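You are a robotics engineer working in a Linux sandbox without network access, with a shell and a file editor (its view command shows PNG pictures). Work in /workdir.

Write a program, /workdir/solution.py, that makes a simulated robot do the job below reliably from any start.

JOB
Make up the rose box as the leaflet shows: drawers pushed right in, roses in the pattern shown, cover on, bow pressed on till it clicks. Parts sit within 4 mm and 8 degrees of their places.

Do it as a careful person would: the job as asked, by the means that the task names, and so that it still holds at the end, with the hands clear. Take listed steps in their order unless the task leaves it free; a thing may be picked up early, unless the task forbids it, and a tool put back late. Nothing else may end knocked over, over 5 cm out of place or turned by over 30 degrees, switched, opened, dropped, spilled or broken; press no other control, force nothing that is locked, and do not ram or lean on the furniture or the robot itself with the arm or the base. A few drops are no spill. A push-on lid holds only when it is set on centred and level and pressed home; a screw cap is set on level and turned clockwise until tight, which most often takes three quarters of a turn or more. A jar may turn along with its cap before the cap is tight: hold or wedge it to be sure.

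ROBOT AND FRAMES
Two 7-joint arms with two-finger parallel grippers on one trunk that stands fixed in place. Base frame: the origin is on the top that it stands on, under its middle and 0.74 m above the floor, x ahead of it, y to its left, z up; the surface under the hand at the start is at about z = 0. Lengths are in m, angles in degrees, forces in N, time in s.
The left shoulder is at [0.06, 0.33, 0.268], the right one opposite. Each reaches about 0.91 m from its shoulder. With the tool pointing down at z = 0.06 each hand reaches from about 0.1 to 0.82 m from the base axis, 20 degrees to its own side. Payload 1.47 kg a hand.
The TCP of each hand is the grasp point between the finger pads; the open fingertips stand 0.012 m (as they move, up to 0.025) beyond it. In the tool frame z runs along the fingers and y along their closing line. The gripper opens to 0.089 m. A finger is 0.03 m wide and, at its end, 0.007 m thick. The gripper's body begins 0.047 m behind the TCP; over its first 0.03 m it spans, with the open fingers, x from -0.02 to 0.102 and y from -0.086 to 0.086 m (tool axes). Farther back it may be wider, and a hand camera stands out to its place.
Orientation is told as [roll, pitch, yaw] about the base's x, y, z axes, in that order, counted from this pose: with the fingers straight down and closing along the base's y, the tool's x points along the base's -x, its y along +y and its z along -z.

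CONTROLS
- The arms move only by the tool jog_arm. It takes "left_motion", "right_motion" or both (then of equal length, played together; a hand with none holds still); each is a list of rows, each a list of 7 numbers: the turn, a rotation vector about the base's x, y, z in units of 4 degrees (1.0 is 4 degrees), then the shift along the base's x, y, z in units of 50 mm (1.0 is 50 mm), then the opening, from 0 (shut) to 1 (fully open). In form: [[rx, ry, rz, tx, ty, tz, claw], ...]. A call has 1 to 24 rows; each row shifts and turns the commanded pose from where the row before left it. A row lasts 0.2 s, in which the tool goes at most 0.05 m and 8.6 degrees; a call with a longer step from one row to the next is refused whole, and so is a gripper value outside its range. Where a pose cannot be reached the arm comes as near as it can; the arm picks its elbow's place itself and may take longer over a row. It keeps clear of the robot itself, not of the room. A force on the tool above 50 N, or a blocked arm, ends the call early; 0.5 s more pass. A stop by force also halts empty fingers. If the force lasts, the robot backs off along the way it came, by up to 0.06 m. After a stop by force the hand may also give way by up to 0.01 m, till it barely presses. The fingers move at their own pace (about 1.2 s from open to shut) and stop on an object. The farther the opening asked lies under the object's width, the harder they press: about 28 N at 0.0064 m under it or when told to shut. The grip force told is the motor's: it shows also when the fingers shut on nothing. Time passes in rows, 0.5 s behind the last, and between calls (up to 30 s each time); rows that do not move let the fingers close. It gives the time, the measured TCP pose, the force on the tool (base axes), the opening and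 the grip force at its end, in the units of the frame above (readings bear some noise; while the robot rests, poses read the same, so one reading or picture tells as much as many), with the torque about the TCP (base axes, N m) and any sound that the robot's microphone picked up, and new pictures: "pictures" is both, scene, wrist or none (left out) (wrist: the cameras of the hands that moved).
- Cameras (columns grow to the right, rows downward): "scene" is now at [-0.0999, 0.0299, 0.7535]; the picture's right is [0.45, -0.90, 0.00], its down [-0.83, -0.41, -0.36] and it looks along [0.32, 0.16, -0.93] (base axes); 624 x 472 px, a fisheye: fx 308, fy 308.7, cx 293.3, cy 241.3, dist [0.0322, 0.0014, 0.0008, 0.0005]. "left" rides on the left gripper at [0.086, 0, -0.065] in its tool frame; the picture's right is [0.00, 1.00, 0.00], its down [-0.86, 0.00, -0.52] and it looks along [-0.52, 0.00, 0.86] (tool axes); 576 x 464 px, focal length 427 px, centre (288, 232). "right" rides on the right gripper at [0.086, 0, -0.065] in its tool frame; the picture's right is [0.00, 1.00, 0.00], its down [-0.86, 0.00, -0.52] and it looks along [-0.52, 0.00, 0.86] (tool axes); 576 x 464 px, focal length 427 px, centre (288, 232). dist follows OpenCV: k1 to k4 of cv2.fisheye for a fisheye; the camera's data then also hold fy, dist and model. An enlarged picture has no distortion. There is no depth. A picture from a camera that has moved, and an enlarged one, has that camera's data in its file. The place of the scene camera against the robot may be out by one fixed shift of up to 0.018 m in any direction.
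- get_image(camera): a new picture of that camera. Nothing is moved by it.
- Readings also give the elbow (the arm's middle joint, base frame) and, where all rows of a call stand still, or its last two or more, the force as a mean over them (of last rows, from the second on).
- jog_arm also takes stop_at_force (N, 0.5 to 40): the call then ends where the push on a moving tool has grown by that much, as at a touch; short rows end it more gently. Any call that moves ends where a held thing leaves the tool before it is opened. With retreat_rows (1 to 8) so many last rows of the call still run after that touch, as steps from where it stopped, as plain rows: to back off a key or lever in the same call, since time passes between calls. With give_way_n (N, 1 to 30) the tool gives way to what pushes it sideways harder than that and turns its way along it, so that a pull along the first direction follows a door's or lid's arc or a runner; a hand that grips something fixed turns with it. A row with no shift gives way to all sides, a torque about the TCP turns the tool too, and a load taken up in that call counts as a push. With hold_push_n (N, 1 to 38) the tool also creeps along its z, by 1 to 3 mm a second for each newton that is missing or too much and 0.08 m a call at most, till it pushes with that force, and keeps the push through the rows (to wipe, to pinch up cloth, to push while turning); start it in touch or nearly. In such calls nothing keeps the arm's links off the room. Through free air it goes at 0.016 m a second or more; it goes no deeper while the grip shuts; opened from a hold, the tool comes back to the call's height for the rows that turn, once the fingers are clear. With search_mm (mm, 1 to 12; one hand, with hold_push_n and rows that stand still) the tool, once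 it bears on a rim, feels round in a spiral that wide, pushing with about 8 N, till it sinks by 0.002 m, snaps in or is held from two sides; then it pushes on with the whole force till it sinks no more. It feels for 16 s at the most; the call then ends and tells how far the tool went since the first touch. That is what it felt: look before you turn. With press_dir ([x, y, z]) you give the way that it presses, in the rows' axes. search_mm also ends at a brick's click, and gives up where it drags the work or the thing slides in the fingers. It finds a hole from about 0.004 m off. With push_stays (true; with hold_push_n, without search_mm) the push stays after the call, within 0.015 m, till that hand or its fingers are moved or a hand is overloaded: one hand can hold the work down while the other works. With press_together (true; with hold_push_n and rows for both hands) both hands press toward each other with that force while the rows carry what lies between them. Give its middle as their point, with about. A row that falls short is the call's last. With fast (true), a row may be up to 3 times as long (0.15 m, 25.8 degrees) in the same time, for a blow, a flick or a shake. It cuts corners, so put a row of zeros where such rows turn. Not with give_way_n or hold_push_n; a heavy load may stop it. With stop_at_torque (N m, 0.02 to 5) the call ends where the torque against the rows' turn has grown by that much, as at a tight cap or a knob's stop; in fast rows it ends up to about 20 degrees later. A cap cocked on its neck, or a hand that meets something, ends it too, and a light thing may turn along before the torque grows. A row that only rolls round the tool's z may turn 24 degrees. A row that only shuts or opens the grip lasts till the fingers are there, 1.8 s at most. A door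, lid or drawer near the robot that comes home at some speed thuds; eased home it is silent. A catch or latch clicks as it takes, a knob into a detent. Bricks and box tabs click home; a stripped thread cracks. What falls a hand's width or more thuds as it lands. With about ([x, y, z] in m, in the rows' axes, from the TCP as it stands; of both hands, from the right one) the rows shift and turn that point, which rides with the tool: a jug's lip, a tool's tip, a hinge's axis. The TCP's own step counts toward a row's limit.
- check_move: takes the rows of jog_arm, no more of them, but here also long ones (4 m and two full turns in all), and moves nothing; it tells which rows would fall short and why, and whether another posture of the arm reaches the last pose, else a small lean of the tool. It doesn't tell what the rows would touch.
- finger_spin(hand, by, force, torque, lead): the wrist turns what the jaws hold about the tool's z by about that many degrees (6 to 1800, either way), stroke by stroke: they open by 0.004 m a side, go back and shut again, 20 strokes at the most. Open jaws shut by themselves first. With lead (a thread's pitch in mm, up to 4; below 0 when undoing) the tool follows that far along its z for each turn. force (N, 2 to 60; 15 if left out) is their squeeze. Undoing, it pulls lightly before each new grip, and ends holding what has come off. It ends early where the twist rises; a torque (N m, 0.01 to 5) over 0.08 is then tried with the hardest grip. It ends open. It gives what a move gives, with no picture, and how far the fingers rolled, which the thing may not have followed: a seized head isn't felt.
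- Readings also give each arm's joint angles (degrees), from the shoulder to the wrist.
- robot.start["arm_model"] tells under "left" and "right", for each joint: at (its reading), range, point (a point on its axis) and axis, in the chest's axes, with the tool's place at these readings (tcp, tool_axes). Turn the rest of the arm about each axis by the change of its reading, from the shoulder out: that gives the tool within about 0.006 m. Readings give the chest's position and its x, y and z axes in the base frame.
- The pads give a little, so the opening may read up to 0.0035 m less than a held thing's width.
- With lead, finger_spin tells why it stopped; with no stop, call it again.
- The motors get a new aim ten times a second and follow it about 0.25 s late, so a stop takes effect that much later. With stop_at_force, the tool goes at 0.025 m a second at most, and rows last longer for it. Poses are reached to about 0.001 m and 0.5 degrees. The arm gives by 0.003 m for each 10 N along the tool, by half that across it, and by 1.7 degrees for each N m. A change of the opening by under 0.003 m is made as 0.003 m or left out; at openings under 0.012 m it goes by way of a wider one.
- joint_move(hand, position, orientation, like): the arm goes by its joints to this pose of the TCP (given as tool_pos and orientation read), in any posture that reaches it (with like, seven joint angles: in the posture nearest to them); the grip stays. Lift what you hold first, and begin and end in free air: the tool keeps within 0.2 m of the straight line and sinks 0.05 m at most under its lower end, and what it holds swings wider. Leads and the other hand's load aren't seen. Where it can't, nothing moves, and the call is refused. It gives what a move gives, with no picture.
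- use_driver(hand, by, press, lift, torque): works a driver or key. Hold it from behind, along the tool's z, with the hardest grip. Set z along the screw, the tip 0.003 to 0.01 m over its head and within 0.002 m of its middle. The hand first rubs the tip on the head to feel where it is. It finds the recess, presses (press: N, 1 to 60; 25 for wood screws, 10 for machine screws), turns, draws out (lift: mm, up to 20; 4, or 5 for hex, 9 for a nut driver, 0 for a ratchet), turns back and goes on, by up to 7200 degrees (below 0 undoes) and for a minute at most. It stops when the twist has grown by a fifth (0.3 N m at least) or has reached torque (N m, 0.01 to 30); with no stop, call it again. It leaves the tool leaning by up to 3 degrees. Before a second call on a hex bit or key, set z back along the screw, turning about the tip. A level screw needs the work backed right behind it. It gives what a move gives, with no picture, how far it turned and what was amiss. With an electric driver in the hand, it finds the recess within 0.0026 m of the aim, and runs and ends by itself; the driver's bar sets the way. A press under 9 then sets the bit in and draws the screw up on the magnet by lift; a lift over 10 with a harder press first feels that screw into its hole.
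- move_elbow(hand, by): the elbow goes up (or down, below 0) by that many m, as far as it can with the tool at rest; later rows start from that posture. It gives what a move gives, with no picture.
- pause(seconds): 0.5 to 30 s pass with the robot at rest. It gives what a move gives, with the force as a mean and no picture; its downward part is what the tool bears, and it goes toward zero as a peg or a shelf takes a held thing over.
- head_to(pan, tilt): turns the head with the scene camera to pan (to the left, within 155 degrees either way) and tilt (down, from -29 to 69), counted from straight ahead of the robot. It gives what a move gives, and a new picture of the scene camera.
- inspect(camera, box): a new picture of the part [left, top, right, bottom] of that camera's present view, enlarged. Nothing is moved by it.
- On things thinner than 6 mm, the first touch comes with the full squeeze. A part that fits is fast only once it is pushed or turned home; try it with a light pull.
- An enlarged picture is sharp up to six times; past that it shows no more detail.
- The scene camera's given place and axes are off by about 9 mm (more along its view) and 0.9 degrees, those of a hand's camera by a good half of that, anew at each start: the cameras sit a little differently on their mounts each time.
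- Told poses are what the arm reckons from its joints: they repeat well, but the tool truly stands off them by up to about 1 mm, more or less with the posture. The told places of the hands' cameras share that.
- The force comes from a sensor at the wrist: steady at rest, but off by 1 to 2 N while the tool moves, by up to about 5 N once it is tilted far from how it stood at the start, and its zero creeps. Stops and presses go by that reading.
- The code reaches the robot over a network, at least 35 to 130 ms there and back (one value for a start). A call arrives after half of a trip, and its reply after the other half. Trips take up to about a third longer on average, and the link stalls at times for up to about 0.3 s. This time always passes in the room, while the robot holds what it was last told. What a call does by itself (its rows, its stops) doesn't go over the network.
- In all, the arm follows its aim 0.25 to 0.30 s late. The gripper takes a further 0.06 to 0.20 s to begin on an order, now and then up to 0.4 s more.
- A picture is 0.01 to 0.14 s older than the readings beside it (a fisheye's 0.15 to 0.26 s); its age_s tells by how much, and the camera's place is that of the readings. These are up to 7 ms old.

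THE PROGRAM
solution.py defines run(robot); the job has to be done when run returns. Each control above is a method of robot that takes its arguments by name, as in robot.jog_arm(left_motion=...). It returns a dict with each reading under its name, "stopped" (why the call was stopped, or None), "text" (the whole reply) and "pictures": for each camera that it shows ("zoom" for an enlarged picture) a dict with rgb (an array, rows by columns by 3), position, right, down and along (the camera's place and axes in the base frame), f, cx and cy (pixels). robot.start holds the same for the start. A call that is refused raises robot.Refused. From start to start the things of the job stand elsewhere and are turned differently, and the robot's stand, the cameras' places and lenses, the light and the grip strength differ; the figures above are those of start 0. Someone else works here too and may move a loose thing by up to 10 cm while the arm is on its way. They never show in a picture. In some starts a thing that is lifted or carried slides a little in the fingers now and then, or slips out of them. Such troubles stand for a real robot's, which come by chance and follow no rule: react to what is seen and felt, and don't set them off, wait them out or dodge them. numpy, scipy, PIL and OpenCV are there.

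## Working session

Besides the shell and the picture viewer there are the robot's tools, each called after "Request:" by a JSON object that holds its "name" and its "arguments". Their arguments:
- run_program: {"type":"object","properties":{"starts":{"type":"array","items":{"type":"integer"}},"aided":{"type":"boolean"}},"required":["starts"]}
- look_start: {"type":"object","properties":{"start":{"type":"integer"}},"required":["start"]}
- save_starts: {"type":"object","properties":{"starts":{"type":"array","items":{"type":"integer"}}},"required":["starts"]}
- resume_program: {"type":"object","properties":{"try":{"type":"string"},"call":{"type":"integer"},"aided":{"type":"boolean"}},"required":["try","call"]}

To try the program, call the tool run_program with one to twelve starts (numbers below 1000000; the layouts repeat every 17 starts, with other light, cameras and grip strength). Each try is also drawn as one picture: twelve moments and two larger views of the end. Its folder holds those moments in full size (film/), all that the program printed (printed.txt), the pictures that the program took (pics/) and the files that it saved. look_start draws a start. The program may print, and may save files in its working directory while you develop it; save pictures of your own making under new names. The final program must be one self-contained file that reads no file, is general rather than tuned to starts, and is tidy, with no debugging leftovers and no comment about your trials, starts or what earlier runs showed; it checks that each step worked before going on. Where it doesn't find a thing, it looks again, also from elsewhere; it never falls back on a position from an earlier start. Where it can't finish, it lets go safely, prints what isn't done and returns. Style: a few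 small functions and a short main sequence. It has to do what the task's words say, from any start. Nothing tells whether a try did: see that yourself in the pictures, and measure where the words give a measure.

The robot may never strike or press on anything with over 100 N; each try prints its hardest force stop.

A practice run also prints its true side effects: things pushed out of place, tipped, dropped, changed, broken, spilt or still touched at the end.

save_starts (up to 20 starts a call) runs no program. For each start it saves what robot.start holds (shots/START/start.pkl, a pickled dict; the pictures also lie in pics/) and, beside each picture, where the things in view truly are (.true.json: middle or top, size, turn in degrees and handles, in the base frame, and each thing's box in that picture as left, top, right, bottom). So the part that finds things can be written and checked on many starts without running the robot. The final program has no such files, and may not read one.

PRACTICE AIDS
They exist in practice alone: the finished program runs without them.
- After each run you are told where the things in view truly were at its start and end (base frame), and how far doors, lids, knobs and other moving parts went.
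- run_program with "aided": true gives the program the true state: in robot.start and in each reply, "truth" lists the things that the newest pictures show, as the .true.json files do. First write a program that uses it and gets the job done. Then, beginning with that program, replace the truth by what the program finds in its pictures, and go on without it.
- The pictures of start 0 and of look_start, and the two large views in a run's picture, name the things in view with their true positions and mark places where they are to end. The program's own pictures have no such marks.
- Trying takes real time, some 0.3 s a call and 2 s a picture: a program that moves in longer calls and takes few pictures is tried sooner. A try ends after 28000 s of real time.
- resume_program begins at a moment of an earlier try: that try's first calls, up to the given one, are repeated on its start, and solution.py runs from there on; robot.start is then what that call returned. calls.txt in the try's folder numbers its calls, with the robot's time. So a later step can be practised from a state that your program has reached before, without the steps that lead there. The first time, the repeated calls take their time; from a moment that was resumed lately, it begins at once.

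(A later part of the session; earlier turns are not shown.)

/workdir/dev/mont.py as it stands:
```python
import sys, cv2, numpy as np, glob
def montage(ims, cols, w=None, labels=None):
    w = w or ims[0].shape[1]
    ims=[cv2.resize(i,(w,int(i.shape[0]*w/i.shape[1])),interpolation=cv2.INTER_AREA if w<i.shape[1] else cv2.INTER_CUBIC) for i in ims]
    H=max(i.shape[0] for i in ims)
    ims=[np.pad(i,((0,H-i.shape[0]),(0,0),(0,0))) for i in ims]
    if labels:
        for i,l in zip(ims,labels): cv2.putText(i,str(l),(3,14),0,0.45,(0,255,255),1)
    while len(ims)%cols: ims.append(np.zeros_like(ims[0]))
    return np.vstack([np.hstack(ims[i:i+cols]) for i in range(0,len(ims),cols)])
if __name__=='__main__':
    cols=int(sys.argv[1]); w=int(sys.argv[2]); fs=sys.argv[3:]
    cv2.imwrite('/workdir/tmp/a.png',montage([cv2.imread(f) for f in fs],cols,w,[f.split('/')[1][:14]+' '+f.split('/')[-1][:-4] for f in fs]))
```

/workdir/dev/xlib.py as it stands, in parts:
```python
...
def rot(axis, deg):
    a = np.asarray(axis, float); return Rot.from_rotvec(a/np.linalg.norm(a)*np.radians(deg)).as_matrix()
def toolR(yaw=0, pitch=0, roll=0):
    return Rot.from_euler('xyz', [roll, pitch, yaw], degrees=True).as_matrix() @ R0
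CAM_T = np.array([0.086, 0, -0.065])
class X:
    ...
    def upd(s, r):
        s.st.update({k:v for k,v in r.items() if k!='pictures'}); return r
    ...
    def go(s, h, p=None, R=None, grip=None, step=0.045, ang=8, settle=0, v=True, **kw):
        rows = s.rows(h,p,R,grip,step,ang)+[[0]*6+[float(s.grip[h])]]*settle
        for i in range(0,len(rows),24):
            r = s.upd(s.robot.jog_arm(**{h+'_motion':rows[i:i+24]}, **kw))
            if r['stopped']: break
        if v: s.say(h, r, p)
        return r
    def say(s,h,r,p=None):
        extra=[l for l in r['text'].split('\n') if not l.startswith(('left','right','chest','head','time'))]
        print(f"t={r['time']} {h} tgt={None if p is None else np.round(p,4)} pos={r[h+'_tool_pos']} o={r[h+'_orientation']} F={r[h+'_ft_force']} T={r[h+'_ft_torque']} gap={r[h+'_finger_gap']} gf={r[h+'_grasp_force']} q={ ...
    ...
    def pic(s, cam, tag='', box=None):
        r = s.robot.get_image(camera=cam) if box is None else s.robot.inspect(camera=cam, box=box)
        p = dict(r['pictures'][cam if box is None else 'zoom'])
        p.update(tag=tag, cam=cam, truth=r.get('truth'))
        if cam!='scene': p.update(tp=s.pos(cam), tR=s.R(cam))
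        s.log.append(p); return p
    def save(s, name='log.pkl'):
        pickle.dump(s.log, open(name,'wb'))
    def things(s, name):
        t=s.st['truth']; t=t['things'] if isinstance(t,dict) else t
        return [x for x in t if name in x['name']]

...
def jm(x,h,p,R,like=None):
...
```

Request:
{"name": "run_program", "arguments": {"starts": [6,8,9,16], "aided": true}}

```text
start 6: the program ran to its end; ended at 10 s after 8 calls; force stops 0; side effects: none; picture: runs/004_start6/film.png
truly, at the start (base frame, m): rose box middle [0.256, -0.053, 0.037], turned -93.0 degrees; soap drawer middle [0.43, -0.129, 0.015], turned -170.0 degrees; soap drawer middle [0.607, -0.296, 0.015], turned 141.0 degrees; soap rose middle [0.529, 0.236, 0.034], turned 149.0 degrees; soap rose middle [0.436, 0.163, 0.038], turned -87.0 degrees; soap rose middle [0.439, 0.105, 0.038], turned -87.0 degrees; soap rose middle [0.482, 0.311, 0.031], turned -17.0 degrees; soap rose middle [0.378, 0.16, 0.038], turned -87.0 degrees; soap rose middle [0.381, 0.103, 0.038], turned -87.0 degrees; soap rose middle [0.308, 0.4, 0.016], turned 3.0 degrees; soap rose middle [0.32, 0.158, 0.038], turned -87.0 degrees; soap rose middle [0.323, 0.1, 0.038], turned -87.0 degrees; soap rose middle [0.117, 0.226, 0.031], turned 178.0 degrees; soap rose middle [0.262, 0.155, 0.038], turned -87.0 degrees; soap rose middle [0.265, 0.097, 0.038], turned -87.0 degrees; clear cover middle [0.291, -0.309, 0.037], turned -1.0 degrees
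truly, at the end (base frame, m): rose box middle [0.256, -0.053, 0.037], turned -93.0 degrees; soap drawer middle [0.43, -0.129, 0.015], turned -170.0 degrees; soap drawer middle [0.607, -0.296, 0.015], turned 141.0 degrees; soap rose middle [0.529, 0.236, 0.034], turned 149.0 degrees; soap rose middle [0.436, 0.163, 0.038], turned -87.0 degrees; soap rose middle [0.439, 0.105, 0.038], turned -87.0 degrees; soap rose middle [0.482, 0.311, 0.031], turned -17.0 degrees; soap rose middle [0.378, 0.16, 0.038], turned -87.0 degrees; soap rose middle [0.381, 0.103, 0.038], turned -87.0 degrees; soap rose middle [0.308, 0.4, 0.016], turned 3.0 degrees; soap rose middle [0.32, 0.158, 0.038], turned -87.0 degrees; soap rose middle [0.323, 0.1, 0.038], turned -87.0 degrees; soap rose middle [0.117, 0.226, 0.031], turned 178.0 degrees; soap rose middle [0.262, 0.155, 0.038], turned -87.0 degrees; soap rose middle [0.265, 0.097, 0.038], turned -87.0 degrees; clear cover middle [0.291, -0.309, 0.037], turned -1.0 degrees
like [ -34.  -27.   -6.  110.   -3.   96. -174.] t=1.6 right tgt=[ 0.3  -0.55  0.42] pos=[0.299, -0.55, 0.4203] o=[0.1, -0.1, -45.1] F=[0.5, -0.4, -0.2] T=[0.05, 0.08, 0.01] gap=0.0889 gf=0.2 q=[-31.0, -26.9, -8.0, 110.5, -3.5, 96.1, -173.4] stop=None []
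like [   3.  -34.   -2.  110.   -1.  104. -159.] t=8.6 left tgt=[0.33 0.33 0.45] pos=[0.3301, 0.3297, 0.4501] o=[0.1, 0.2, 20.0] F=[0.0, 0.1, -0.1] T=[-0.01, 0.01, 0.01] gap=0.0889 gf=0.1 q=[6.1, -33.9, -3.4, 110.1, -1.9, 104.0, -157.3] stop=None []

start 8: the program ran to its end; ended at 12 s after 8 calls; force stops 0; side effects: none; picture: runs/004_start8/film.png
truly, at the start (base frame, m): rose box middle [0.278, 0.307, 0.037], turned 7.0 degrees; soap drawer middle [0.419, 0.111, 0.015], turned 175.0 degrees; soap drawer middle [0.498, 0.081, 0.015], turned -180.0 degrees; soap rose middle [0.493, 0.61, 0.031], turned 123.0 degrees; soap rose middle [0.422, 0.553, 0.038], turned -90.0 degrees; soap rose middle [0.422, 0.318, 0.016], turned 118.0 degrees; soap rose middle [0.364, 0.611, 0.038], turned -90.0 degrees; soap rose middle [0.364, 0.553, 0.038], turned -90.0 degrees; soap rose middle [0.364, 0.495, 0.038], turned -90.0 degrees; soap rose middle [0.281, 0.713, 0.031], turned 172.0 degrees; soap rose middle [0.306, 0.553, 0.038], turned -90.0 degrees; soap rose middle [0.306, 0.495, 0.038], turned -90.0 degrees; soap rose middle [0.248, 0.553, 0.038], turned -90.0 degrees; clear cover middle [0.242, 0.102, 0.037], turned -5.0 degrees; dotted bow middle [0.467, 0.305, 0.015], turned 161.0 degrees; rose tester bottle middle [0.361, -0.046, 0.037], turned -90.0 degrees
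truly, at the end (base frame, m): rose box middle [0.278, 0.307, 0.037], turned 7.0 degrees; soap drawer middle [0.419, 0.111, 0.015], turned 175.0 degrees; soap drawer middle [0.498, 0.081, 0.015], turned -180.0 degrees; soap rose middle [0.493, 0.61, 0.031], turned 123.0 degrees; soap rose middle [0.422, 0.553, 0.038], turned -90.0 degrees; soap rose middle [0.422, 0.318, 0.016], turned 118.0 degrees; soap rose middle [0.364, 0.611, 0.038], turned -90.0 degrees; soap rose middle [0.364, 0.553, 0.038], turned -90.0 degrees; soap rose middle [0.364, 0.495, 0.038], turned -90.0 degrees; soap rose middle [0.281, 0.713, 0.031], turned 172.0 degrees; soap rose middle [0.306, 0.553, 0.038], turned -90.0 degrees; soap rose middle [0.306, 0.495, 0.038], turned -90.0 degrees; soap rose middle [0.134, 0.64, 0.031], turned -32.0 degrees; soap rose middle [0.248, 0.553, 0.038], turned -90.0 degrees; clear cover middle [0.242, 0.102, 0.037], turned -5.0 degrees; dotted bow middle [0.467, 0.305, 0.015], turned 161.0 degrees
like [ -34.  -27.   -6.  110.   -3.   96. -174.] t=3.0 right tgt=[ 0.3  -0.55  0.42] pos=[0.3009, -0.5496, 0.4199] o=[-0.2, -0.2, -44.9] F=[0.3, -0.5, -0.6] T=[0.08, 0.03, 0.01] gap=0.0889 gf=0.1 q=[-30.6, -26.8, -7.9, 110.4, -3.8, 95.9, -173.2] stop=None []
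like [   3.  -34.   -2.  110.   -1.  104. -159.] t=10.0 left tgt=[0.33 0.33 0.45] pos=[0.3302, 0.3302, 0.4499] o=[-0.2, -0.2, 20.1] F=[0.0, 0.1, -0.1] T=[-0.02, -0.01, -0.01] gap=0.0889 gf=0.0 q=[5.6, -34.3, -3.2, 110.4, -1.8, 103.5, -157.4] stop=None []

start 9: the program ran to its end; ended at 10 s after 8 calls; force stops 0; side effects: none; picture: runs/004_start9/film.png
truly, at the start (base frame, m): rose box middle [0.286, -0.088, 0.037], turned 84.0 degrees; soap drawer middle [0.458, -0.119, 0.015], turned -171.0 degrees; soap drawer middle [0.551, -0.321, 0.015], turned 100.0 degrees; soap rose middle [0.486, 0.287, 0.031], turned 158.0 degrees; soap rose middle [0.517, 0.165, 0.031], turned -137.0 degrees; soap rose middle [0.422, 0.095, 0.038], turned -90.0 degrees; soap rose middle [0.378, 0.279, 0.031], turned 10.0 degrees; soap rose middle [0.364, 0.153, 0.038], turned -90.0 degrees; soap rose middle [0.364, 0.095, 0.038], turned -90.0 degrees; soap rose middle [0.283, 0.334, 0.031], turned -121.0 degrees; soap rose middle [0.306, 0.153, 0.038], turned -90.0 degrees; soap rose middle [0.306, 0.095, 0.038], turned -90.0 degrees; soap rose middle [0.116, 0.207, 0.031], turned 33.0 degrees; soap rose middle [0.248, 0.153, 0.038], turned -90.0 degrees; soap rose middle [0.248, 0.095, 0.038], turned -90.0 degrees; clear cover middle [0.335, -0.303, 0.037], turned 0.0 degrees
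truly, at the end (base frame, m): rose box middle [0.286, -0.088, 0.037], turned 84.0 degrees; soap drawer middle [0.458, -0.119, 0.015], turned -171.0 degrees; soap drawer middle [0.551, -0.321, 0.015], turned 100.0 degrees; soap rose middle [0.486, 0.287, 0.031], turned 158.0 degrees; soap rose middle [0.517, 0.165, 0.031], turned -137.0 degrees; soap rose middle [0.422, 0.095, 0.038], turned -90.0 degrees; soap rose middle [0.378, 0.279, 0.031], turned 10.0 degrees; soap rose middle [0.364, 0.153, 0.038], turned -90.0 degrees; soap rose middle [0.364, 0.095, 0.038], turned -90.0 degrees; soap rose middle [0.283, 0.334, 0.031], turned -121.0 degrees; soap rose middle [0.306, 0.153, 0.038], turned -90.0 degrees; soap rose middle [0.306, 0.095, 0.038], turned -90.0 degrees; soap rose middle [0.116, 0.207, 0.031], turned 33.0 degrees; soap rose middle [0.248, 0.153, 0.038], turned -90.0 degrees; soap rose middle [0.248, 0.095, 0.038], turned -90.0 degrees; clear cover middle [0.335, -0.303, 0.037], turned 0.0 degrees
like [ -34.  -27.   -6.  110.   -3.   96. -174.] t=2.1 right tgt=[ 0.3  -0.55  0.42] pos=[0.2988, -0.55, 0.4205] o=[0.2, 0.0, -44.8] F=[0.1, 0.2, 0.0] T=[-0.04, 0.01, -0.01] gap=0.0888 gf=0.1 q=[-30.8, -26.8, -8.2, 110.3, -3.5, 96.3, -173.7] stop=None []
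like [   3.  -34.   -2.  110.   -1.  104. -159.] t=8.9 left tgt=[0.33 0.33 0.45] pos=[0.33, 0.3297, 0.4497] o=[-0.2, 0.0, 20.0] F=[-0.1, -0.3, -0.2] T=[0.04, -0.03, -0.01] gap=0.0888 gf=0.0 q=[6.2, -34.2, -3.6, 110.4, -1.9, 103.7, -157.2] stop=None []

start 16: the program ran to its end; ended at 6 s after 8 calls; force stops 0; side effects: none; picture: runs/004_start16/film.png
truly, at the start (base frame, m): rose box middle [0.328, -0.081, 0.037], turned -88.0 degrees; soap drawer middle [0.478, -0.109, 0.015], turned -176.0 degrees; soap drawer middle [0.517, -0.306, 0.015], turned 160.0 degrees; soap rose middle [0.515, 0.19, 0.031], turned 135.0 degrees; soap rose middle [0.428, 0.151, 0.038], turned -89.0 degrees; soap rose middle [0.429, 0.093, 0.038], turned -89.0 degrees; soap rose middle [0.526, 0.293, 0.031], turned -172.0 degrees; soap rose middle [0.37, 0.149, 0.038], turned -89.0 degrees; soap rose middle [0.371, 0.091, 0.038], turned -89.0 degrees; soap rose middle [0.395, 0.314, 0.031], turned 29.0 degrees; soap rose middle [0.312, 0.148, 0.038], turned -89.0 degrees; soap rose middle [0.313, 0.09, 0.038], turned -89.0 degrees; soap rose middle [0.135, 0.189, 0.031], turned 131.0 degrees; soap rose middle [0.254, 0.147, 0.038], turned -89.0 degrees; soap rose middle [0.214, 0.069, 0.031], turned -4.0 degrees; clear cover middle [0.311, -0.314, 0.037], turned 0.0 degrees
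truly, at the end (base frame, m): rose box middle [0.328, -0.081, 0.037], turned -88.0 degrees; soap drawer middle [0.478, -0.109, 0.015], turned -176.0 degrees; soap drawer middle [0.517, -0.306, 0.015], turned 160.0 degrees; soap rose middle [0.515, 0.19, 0.031], turned 135.0 degrees; soap rose middle [0.428, 0.151, 0.038], turned -89.0 degrees; soap rose middle [0.429, 0.093, 0.038], turned -89.0 degrees; soap rose middle [0.526, 0.293, 0.031], turned -172.0 degrees; soap rose middle [0.37, 0.149, 0.038], turned -89.0 degrees; soap rose middle [0.371, 0.091, 0.038], turned -89.0 degrees; soap rose middle [0.395, 0.314, 0.031], turned 29.0 degrees; soap rose middle [0.312, 0.148, 0.038], turned -89.0 degrees; soap rose middle [0.313, 0.09, 0.038], turned -89.0 degrees; soap rose middle [0.135, 0.189, 0.031], turned 131.0 degrees; soap rose middle [0.254, 0.147, 0.038], turned -89.0 degrees; soap rose middle [0.214, 0.069, 0.031], turned -4.0 degrees; clear cover middle [0.311, -0.314, 0.037], turned 0.0 degrees
like [ -34.  -26.   -6.  110.   -3.   96. -174.] t=2.9 right tgt=[ 0.3  -0.55  0.42] pos=[0.3009, -0.5499, 0.4195] o=[-0.1, -0.2, -45.0] F=[-0.1, 0.0, -0.1] T=[0.0, -0.02, 0.0] gap=0.0887 gf=0.1 q=[-30.8, -26.8, -7.9, 110.5, -3.7, 95.9, -173.3] stop=None []
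like [   3.  -34.   -2.  110.   -1.  104. -159.] t=4.5 left tgt=[0.33 0.33 0.45] pos=[0.3299, 0.3305, 0.4504] o=[-0.1, -0.2, 19.9] F=[-0.1, 0.3, 0.0] T=[-0.05, -0.02, 0.0] gap=0.0887 gf=0.0 q=[5.3, -34.3, -3.1, 110.4, -1.8, 103.6, -157.8] stop=None []
```

```bash
cd /workdir; ls -d runs/*; cat > dev/ortho.py <<'EOF'
import numpy as np, cv2
def project(p, X):
    X=np.asarray(X,float); d=X-p['position']
    x,y,z=d@p['right'],d@p['down'],d@p['along']
    if p.get('model')=='fisheye':
        r=np.hypot(x,y); th=np.arctan2(r,z); k=p['dist']; t2=th*th
        s=th*(1+t2*(k[0]+t2*(k[1]+t2*(k[2]+t2*k[3]))))/np.maximum(r,1e-9)
        return np.stack([p['f']*x*s+p['cx'],p['fy']*y*s+p['cy']],-1)
    z=np.where(z>1e-3,z,np.nan)
    return np.stack([p['f']*x/z+p['cx'],p['f']*y/z+p['cy']],-1)
def backproj(p, uv, z):
    uv=np.asarray(uv,float)
    d=p['along']+((uv[...,0]-p['cx'])/p['f'])[...,None]*p['right']+((uv[...,1]-p['cy'])/p['f'])[...,None]*p['down']
    return p['position']+d*((z-p['position'][2])/d[...,2])[...,None]
def ortho(p,z=0,x=(0.8,-0.15),y=(0.9,-0.6),res=0.0015,grid=True):
    xs=np.arange(x[0],x[1],-res); ys=np.arange(y[0],y[1],-res)
    X=np.stack(np.broadcast_arrays(xs[:,None],ys[None,:],z),-1)
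    uv=np.nan_to_num(project(p,X),nan=-10).astype(np.float32)
    im=cv2.remap(p['rgb'][...,::-1].copy(),uv[...,0],uv[...,1],cv2.INTER_LINEAR)
    if grid:
        for gx in np.arange(-0.2,0.9,0.1):
            for gy in np.arange(-0.7,1.0,0.1):
                c=(int((y[0]-gy)/res),int((x[0]-gx)/res)); cv2.circle(im,c,2 if abs(gx)>.01 and abs(gy)>.01 else 4,(255,255,0),-1)
    return im
EOF
python3 -c "
import sys; sys.path.insert(0,'dev')
import pickle,glob,cv2
from ortho import *; from mont import montage
ds=sorted(glob.glob('runs/00[4-7]_*'))
ims=[ortho(pickle.load(open(d+'/log.pkl','rb'))[0]) for d in ds]
cv2.imwrite('tmp/a.png',montage(ims,2,950,ds))"
```

```text
runs/002_start0
runs/003_start0
runs/004_start16
runs/004_start6
runs/004_start8
runs/004_start9
```

View /workdir/tmp/a.png

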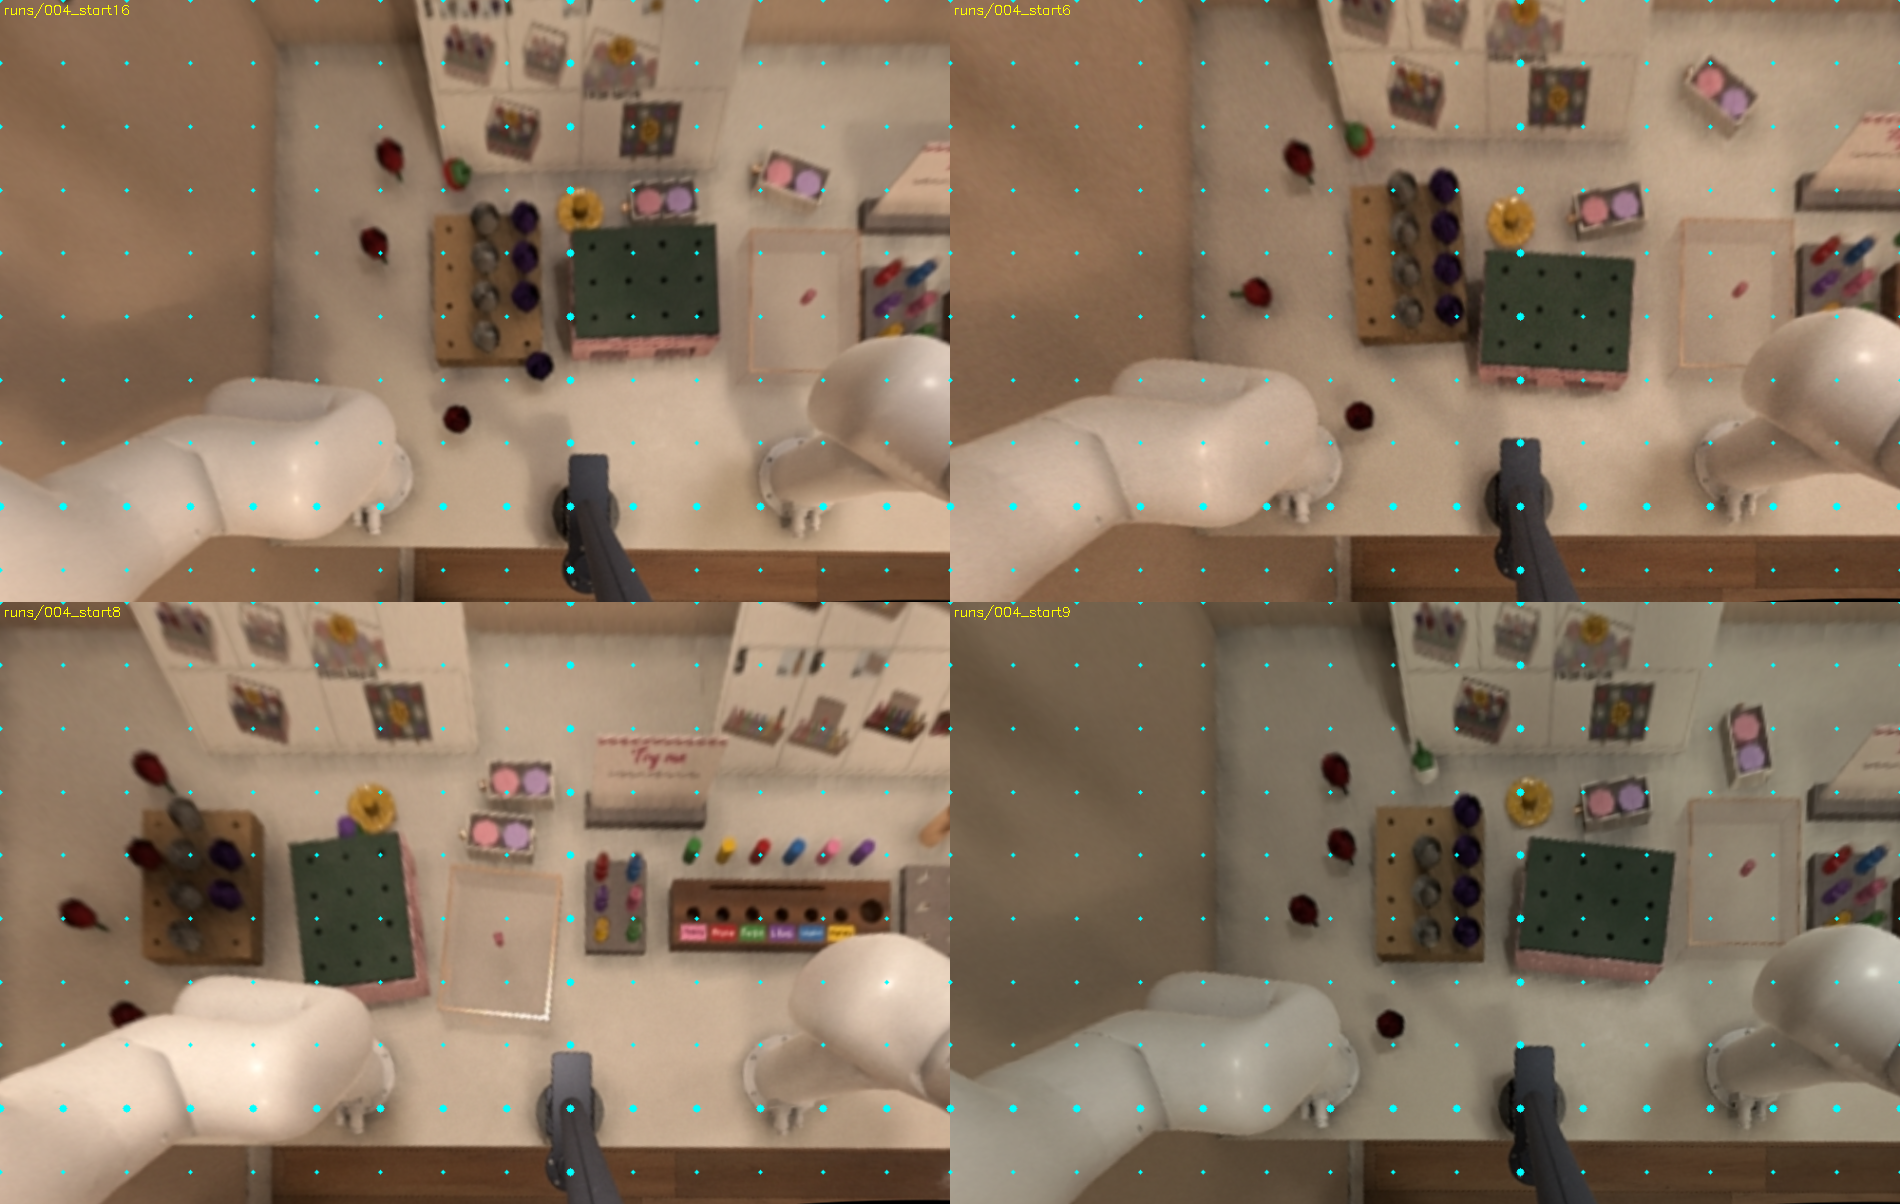

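```bash
cd /workdir; python3 dev/mont.py 4 470 runs/004_start{6,9,16}/pics/006_zoom.png runs/004_start8/pics/00[5]_zoom.png runs/004_start8/pics/00[68]_zoom.png runs/004_start{6,16}/pics/008_zoom.png
```

```text
[ WARN:0@0.034] global loadsave.cpp:275 findDecoder imread_('runs/004_start8/pics/00[5]_zoom.png'): can't open/read file: check file path/integrity
Traceback (most recent call last):
  File "/workdir/dev/mont.py", line 13, in <module>
    cv2.imwrite('/workdir/tmp/a.png',montage([cv2.imread(f) for f in fs],cols,w,[f.split('/')[1][:14]+' '+f.split('/')[-1][:-4] for f in fs]))
                                     ~~~~~~~^^^^^^^^^^^^^^^^^^^^^^^^^^^^^^^^^^^^^^^^^^^^^^^^^^^^^^^^^^^^^^^^^^^^^^^^^^^^^^^^^^^^^^^^^^^^^^^^^
  File "/workdir/dev/mont.py", line 4, in montage
    ims=[cv2.resize(i,(w,int(i.shape[0]*w/i.shape[1])),interpolation=cv2.INTER_AREA if w<i.shape[1] else cv2.INTER_CUBIC) for i in ims]
                             ^^^^^^^
AttributeError: 'NoneType' object has no attribute 'shape'
```

View /workdir/tmp/a.png

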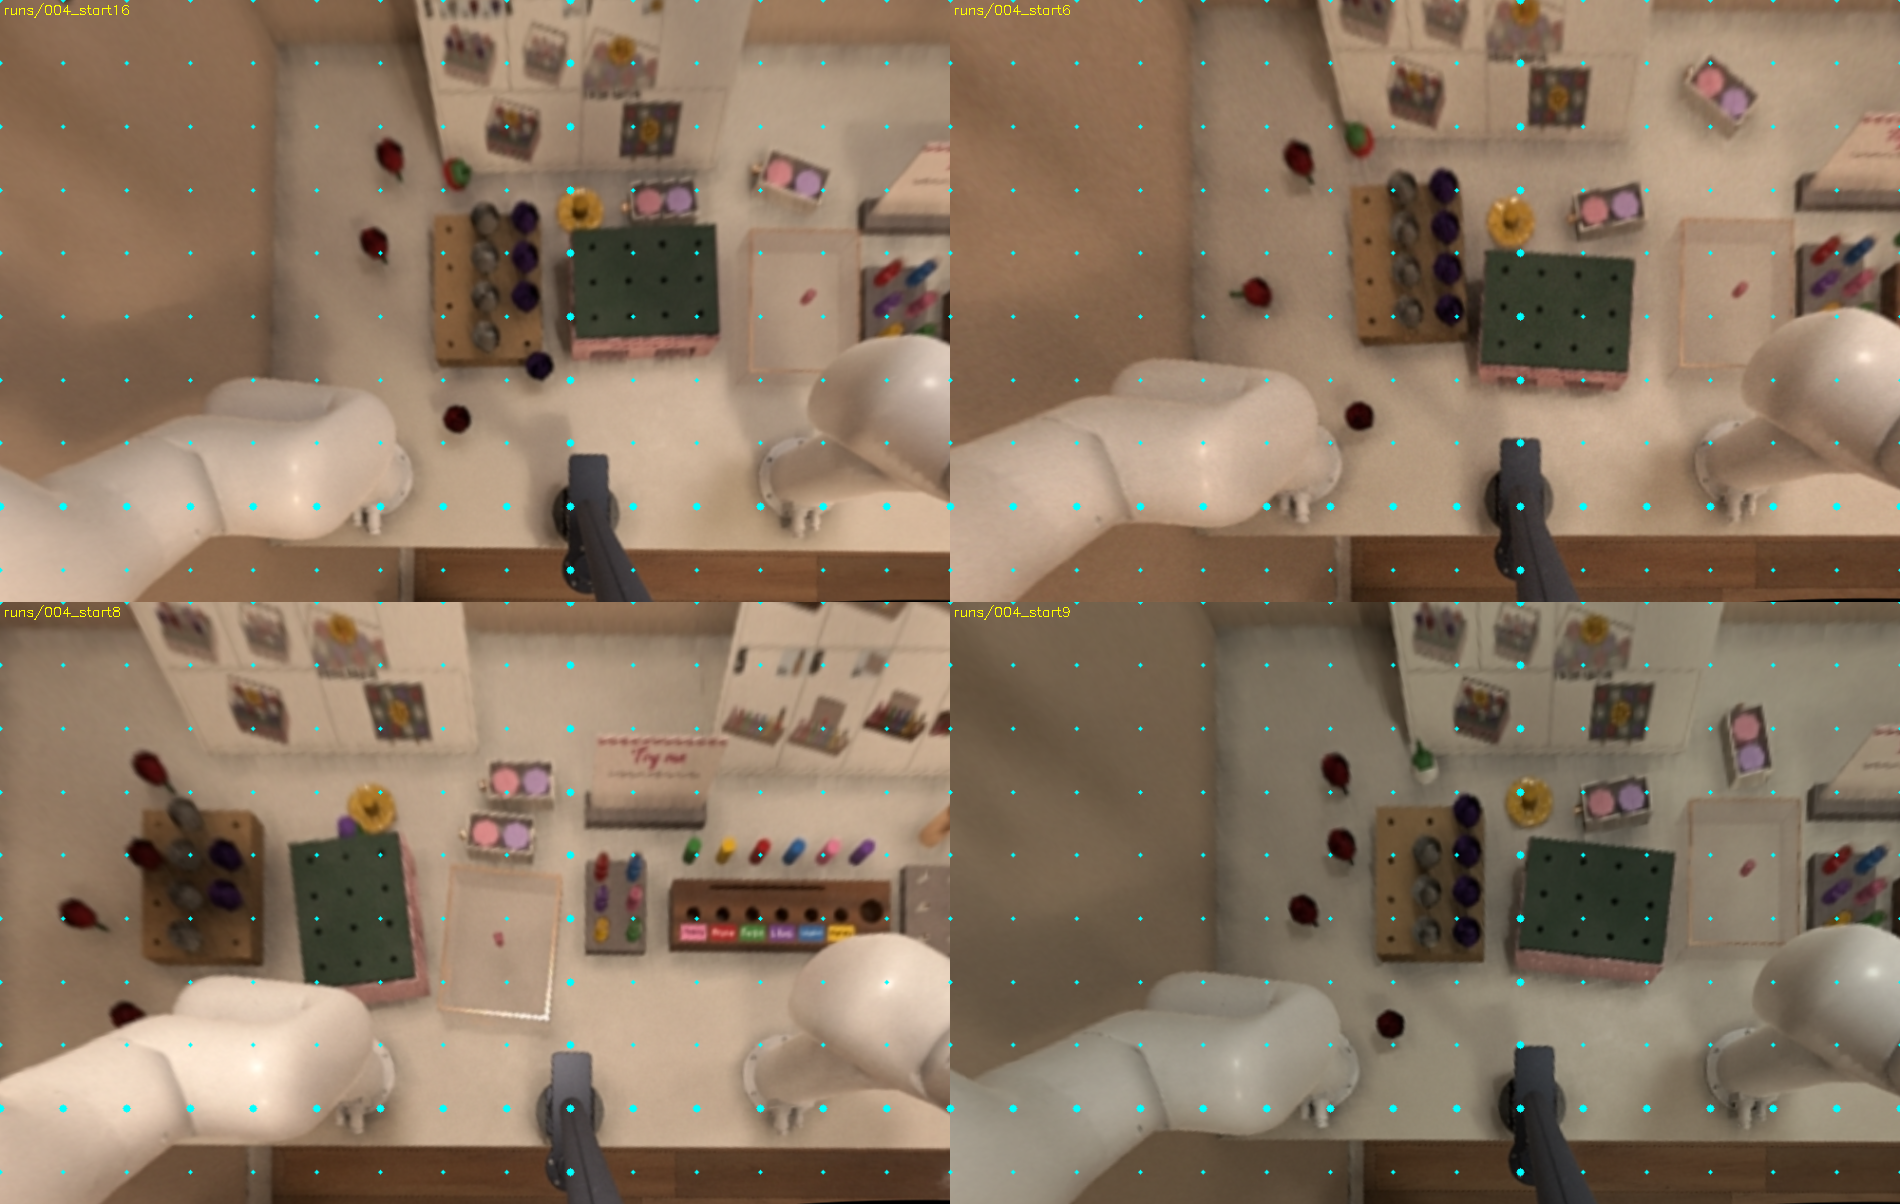

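```bash
cd /workdir; ls runs/004_start8/pics | tr '\n' ' '; python3 -c "
import sys; sys.path.insert(0,'dev')
import pickle,glob,cv2
from mont import montage
L=lambda s,i: pickle.load(open(f'runs/004_start{s}/log.pkl','rb'))[i]['rgb'][...,::-1].copy()
cv2.imwrite('tmp/b.png',montage([L(6,2),L(9,2),L(16,2),L(8,1),L(8,2),L(6,4)],3,560))"
```

```text
000_left.json 000_left.png 000_right.json 000_right.png 000_scene.json 000_scene.png 004_scene.json 004_scene.png 005_scene.json 005_scene.png 006_zoom.json 006_zoom.png 007_zoom.json 007_zoom.png 008_zoom.json 008_zoom.png 009_zoom.json 009_zoom.png 
```

View /workdir/tmp/b.png

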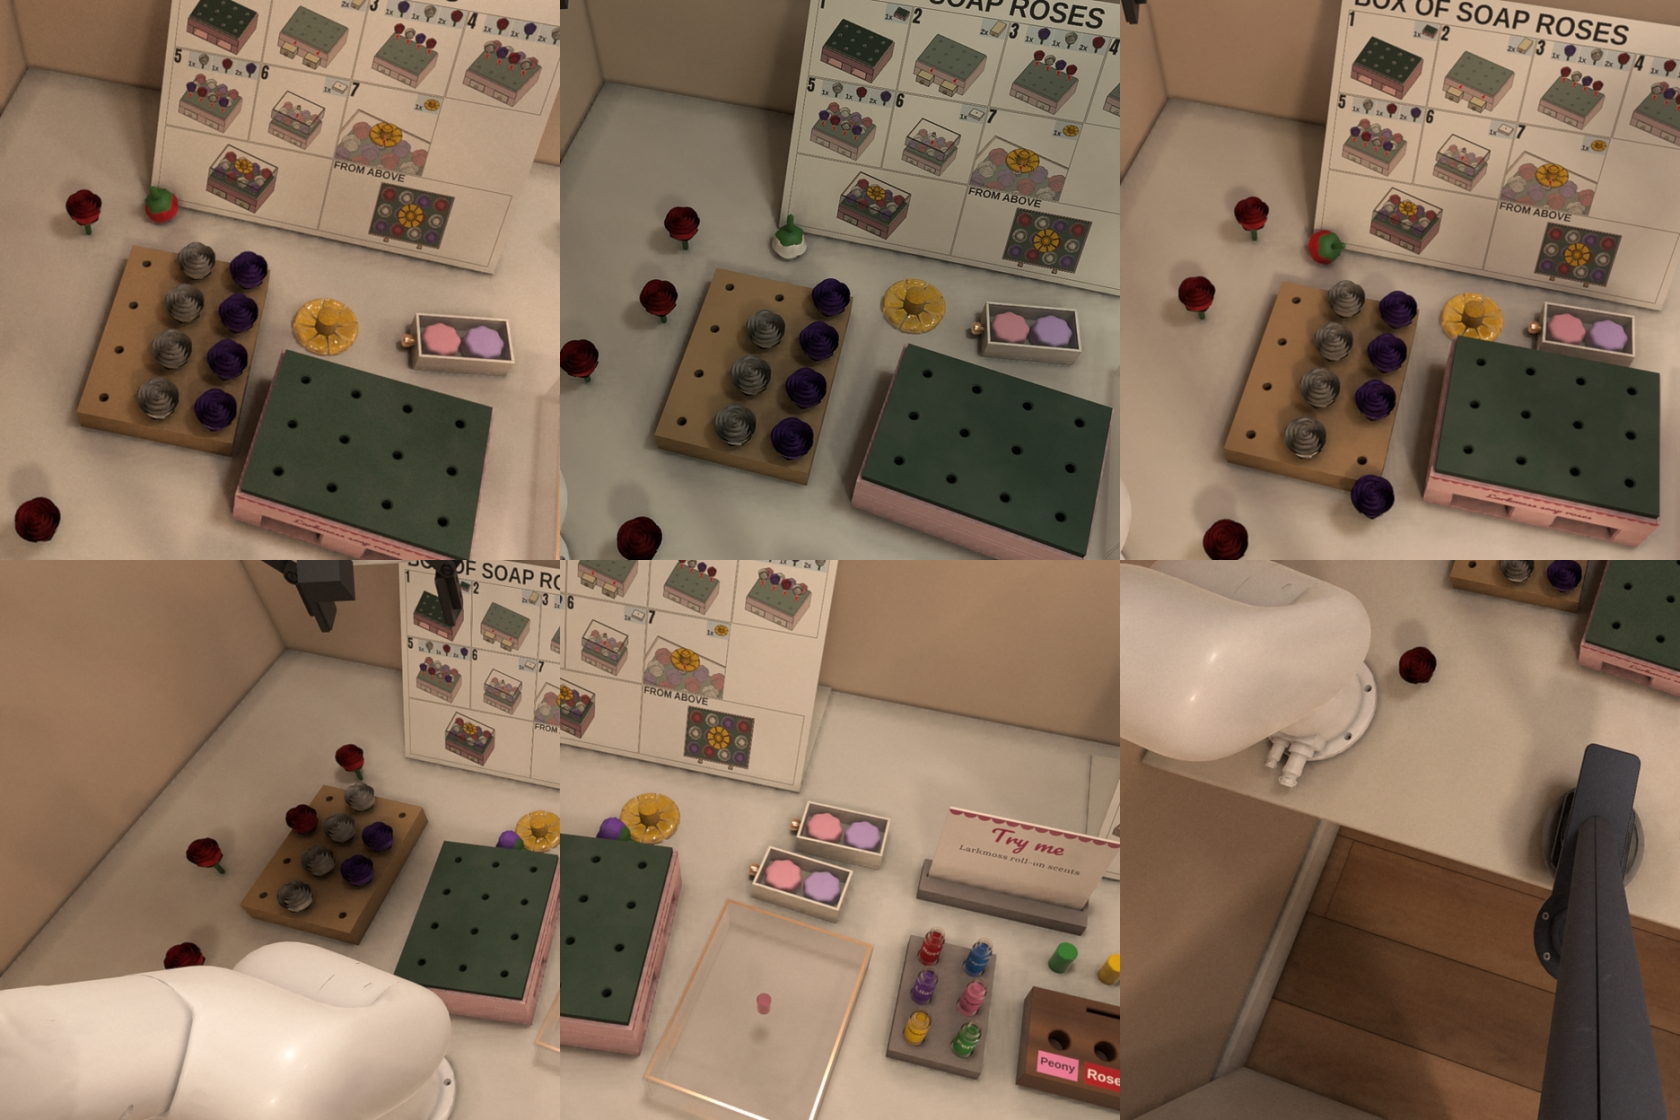

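```bash
cd /workdir; cat > dev/e3.py <<'EOF'
def run(robot):
    x = X(robot)
    b = np.array(x.things('rose box')[0]['centre'])
    jm(x,'right',[0.3,-0.45,0.40],toolR(-45))
    h='left'
    for yaw,el,d in ((0,90,0.28),(-90,90,0.28),(-45,60,0.25),(-150,75,0.25),(-90,59,0.2)):
        R = toolR(yaw, el-59.0)
        dd = rot([0,0,1],yaw) @ np.array([np.cos(np.radians(el)),0,-np.sin(np.radians(el))])
        c = b+[0,0,0.037]-dd*d
        jm(x,h,c-R@CAM_T,R); x.pic(h,'cal')
    p=np.array([0.2,-0.05,0.15])
    x.go(h,[0.25,-0.05,0.2],toolR(-90))
    x.go(h,p,toolR(-90))
    z=[0]*6+[1.]
    for i in range(2): x.say(h,x.upd(robot.jog_arm(left_motion=[z])))
    for i in range(3): x.go(h,p,toolR(-90))
    for i in range(3): x.say(h,x.upd(robot.jog_arm(left_motion=[[0,0,0,0.01,0,0,1.]])))
    for i in range(3): x.say(h,x.upd(robot.jog_arm(left_motion=[[0,0,0,-0.01,0,0,1.]])))
    x.go(h,[0.15,-0.05,0.15],toolR(-90))
    for g in (1,0.7,0.45,0.25,0.07,0):
        x.go(h,[0.15,-0.05,0.04],grip=g,settle=3,v=False)
        x.pic(h,'g%s'%g)
        x.go(h,[0.15,-0.05,0.0],step=0.003,stop_at_force=3)
    x.go(h,[0.15,-0.05,0.2],grip=0.7)
    x.pic(h,'g')
    x.save()
EOF
cat dev/xlib.py dev/e3.py > solution.py
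```

```text
(no output)
```

Request:
{"name": "run_program", "arguments": {"starts": [2], "aided": true}}

```text
start 2: the program ran to its end; ended at 61 s after 45 calls; force stops 0; side effects: none; picture: runs/005_start2/film.png
truly, at the start (base frame, m): rose box middle [0.311, -0.097, 0.037], turned -89.0 degrees; soap drawer middle [0.493, -0.175, 0.015], turned -180.0 degrees; soap drawer middle [0.528, -0.34, 0.015], turned -178.0 degrees; soap rose middle [0.467, 0.242, 0.031], turned -55.0 degrees; soap rose middle [0.351, 0.111, 0.038], turned -99.0 degrees; soap rose middle [0.342, 0.054, 0.038], turned -99.0 degrees; soap rose middle [0.302, 0.177, 0.038], turned -99.0 degrees; soap rose middle [0.293, 0.12, 0.038], turned -99.0 degrees; soap rose middle [0.285, 0.062, 0.038], turned -99.0 degrees; soap rose middle [0.379, 0.269, 0.031], turned 111.0 degrees; soap rose middle [0.236, 0.128, 0.038], turned -99.0 degrees; soap rose middle [0.227, 0.071, 0.038], turned -99.0 degrees; soap rose middle [0.187, 0.194, 0.038], turned -99.0 degrees; soap rose middle [0.179, 0.137, 0.038], turned -99.0 degrees; soap rose middle [0.17, 0.08, 0.038], turned -99.0 degrees; clear cover middle [0.329, -0.316, 0.037], turned 2.0 degrees
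truly, at the end (base frame, m): rose box middle [0.311, -0.097, 0.037], turned -89.0 degrees; soap drawer middle [0.493, -0.175, 0.015], turned -180.0 degrees; soap drawer middle [0.528, -0.34, 0.015], turned -178.0 degrees; soap rose middle [0.467, 0.242, 0.031], turned -55.0 degrees; soap rose middle [0.302, 0.177, 0.038], turned -99.0 degrees; soap rose middle [0.293, 0.12, 0.038], turned -99.0 degrees; soap rose middle [0.379, 0.269, 0.031], turned 111.0 degrees; soap rose middle [0.236, 0.128, 0.038], turned -99.0 degrees; soap rose middle [0.227, 0.071, 0.038], turned -99.0 degrees; soap rose middle [0.187, 0.194, 0.038], turned -99.0 degrees; soap rose middle [0.179, 0.137, 0.038], turned -99.0 degrees; soap rose middle [0.17, 0.08, 0.038], turned -99.0 degrees; clear cover middle [0.329, -0.316, 0.037], turned 2.0 degrees; rose carrier middle [0.265, 0.124, 0.017], turned -99.0 degrees; lilac tester bottle middle [0.315, -0.446, 0.037], turned -90.0 degrees; honey tester bottle middle [0.269, -0.446, 0.037], turned -90.0 degrees
the row's line, as far along as the tool got ["stopped in row 9 (left hand): the force on the tool changed by as much as was asked; the commanded pose now lies on the row's line, as far along as the tool got"]
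t=49.5 left tgt=[ 0.15 -0.05  0.  ] pos=[0.1507, -0.0497, 0.024] o=[0.0, 0.2, -90.0] F=[-0.2, 0.6, 0.8] T=[-0.02, -0.01, -0.01] gap=0.04 gf=0.4 q=[60.6, 9.8, 15.2, 145.4, -6.0, 25.5, 171.0] stop=stopped in row 8 (left hand): the force on the tool changed by as much as was asked; the commanded pose now lies on the row's line, as far along as the tool got ["stopped in row 8 (left hand): the force on the tool changed by as much as was asked; the commanded pose now lies on the row's line, as far along as the tool got"]
t=52.9 left tgt=[ 0.15 -0.05  0.  ] pos=[0.1504, -0.0501, 0.025] o=[-0.1, 0.3, -90.0] F=[-0.2, 0.1, 0.9] T=[0.03, -0.03, 0.01] gap=0.0221 gf=0.0 q=[60.6, 9.7, 15.3, 145.2, -5.9, 25.8, 171.0] stop=stopped in row 7 (left hand): the force on the tool changed by as much as was asked; the commanded pose now lies on the row's line, as far along as the tool got ["stopped in row 7 (left hand): the force on the tool changed by as much as was asked; the commanded pose now lies on the row's line, as far along as the tool got"]
t=56.3 left tgt=[ 0.15 -0.05  0.  ] pos=[0.1506, -0.05, 0.0248] o=[-0.1, 0.3, -90.0] F=[-0.3, 0.5, 0.5] T=[-0.03, -0.03, 0.01] gap=0.006 gf=0.0 q=[60.5, 9.8, 15.3, 145.3, -5.9, 25.8, 171.0] stop=stopped in row 7 (left hand): the force on the tool changed by as much as was asked; the commanded pose now lies on the row's line, as far along as the tool got ["stopped in row 7 (left hand): the force on the tool changed by as much as was asked; the commanded pose now lies on the row's line, as far along as the tool got"]
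t=59.8 left tgt=[ 0.15 -0.05  0.  ] pos=[0.1499, -0.05, 0.0243] o=[-0.1, 0.3, -90.0] F=[0.2, 0.5, 0.6] T=[-0.02, 0.03, 0.01] gap=0.0 gf=22.7 q=[60.5, 9.9, 15.4, 145.2, -6.1, 25.7, 171.2] stop=stopped in row 8 (left hand): the force on the tool changed by as much as was asked; the commanded pose now lies on the row's line, as far along as the tool got ["stopped in row 8 (left hand): the force on the tool changed by as much as was asked; the commanded pose now lies on the row's line, as far along as the tool got"]
t=61.3 left tgt=[ 0.15 -0.05  0.2 ] pos=[0.1495, -0.0502, 0.1999] o=[-0.1, -0.1, -89.7] F=[-0.2, 0.0, -0.3] T=[0.01, -0.01, 0.02] gap=0.0623 gf=0.0 q=[58.5, -13.9, 17.3, 135.7, 5.0, 57.7, 162.9] stop=None []
```

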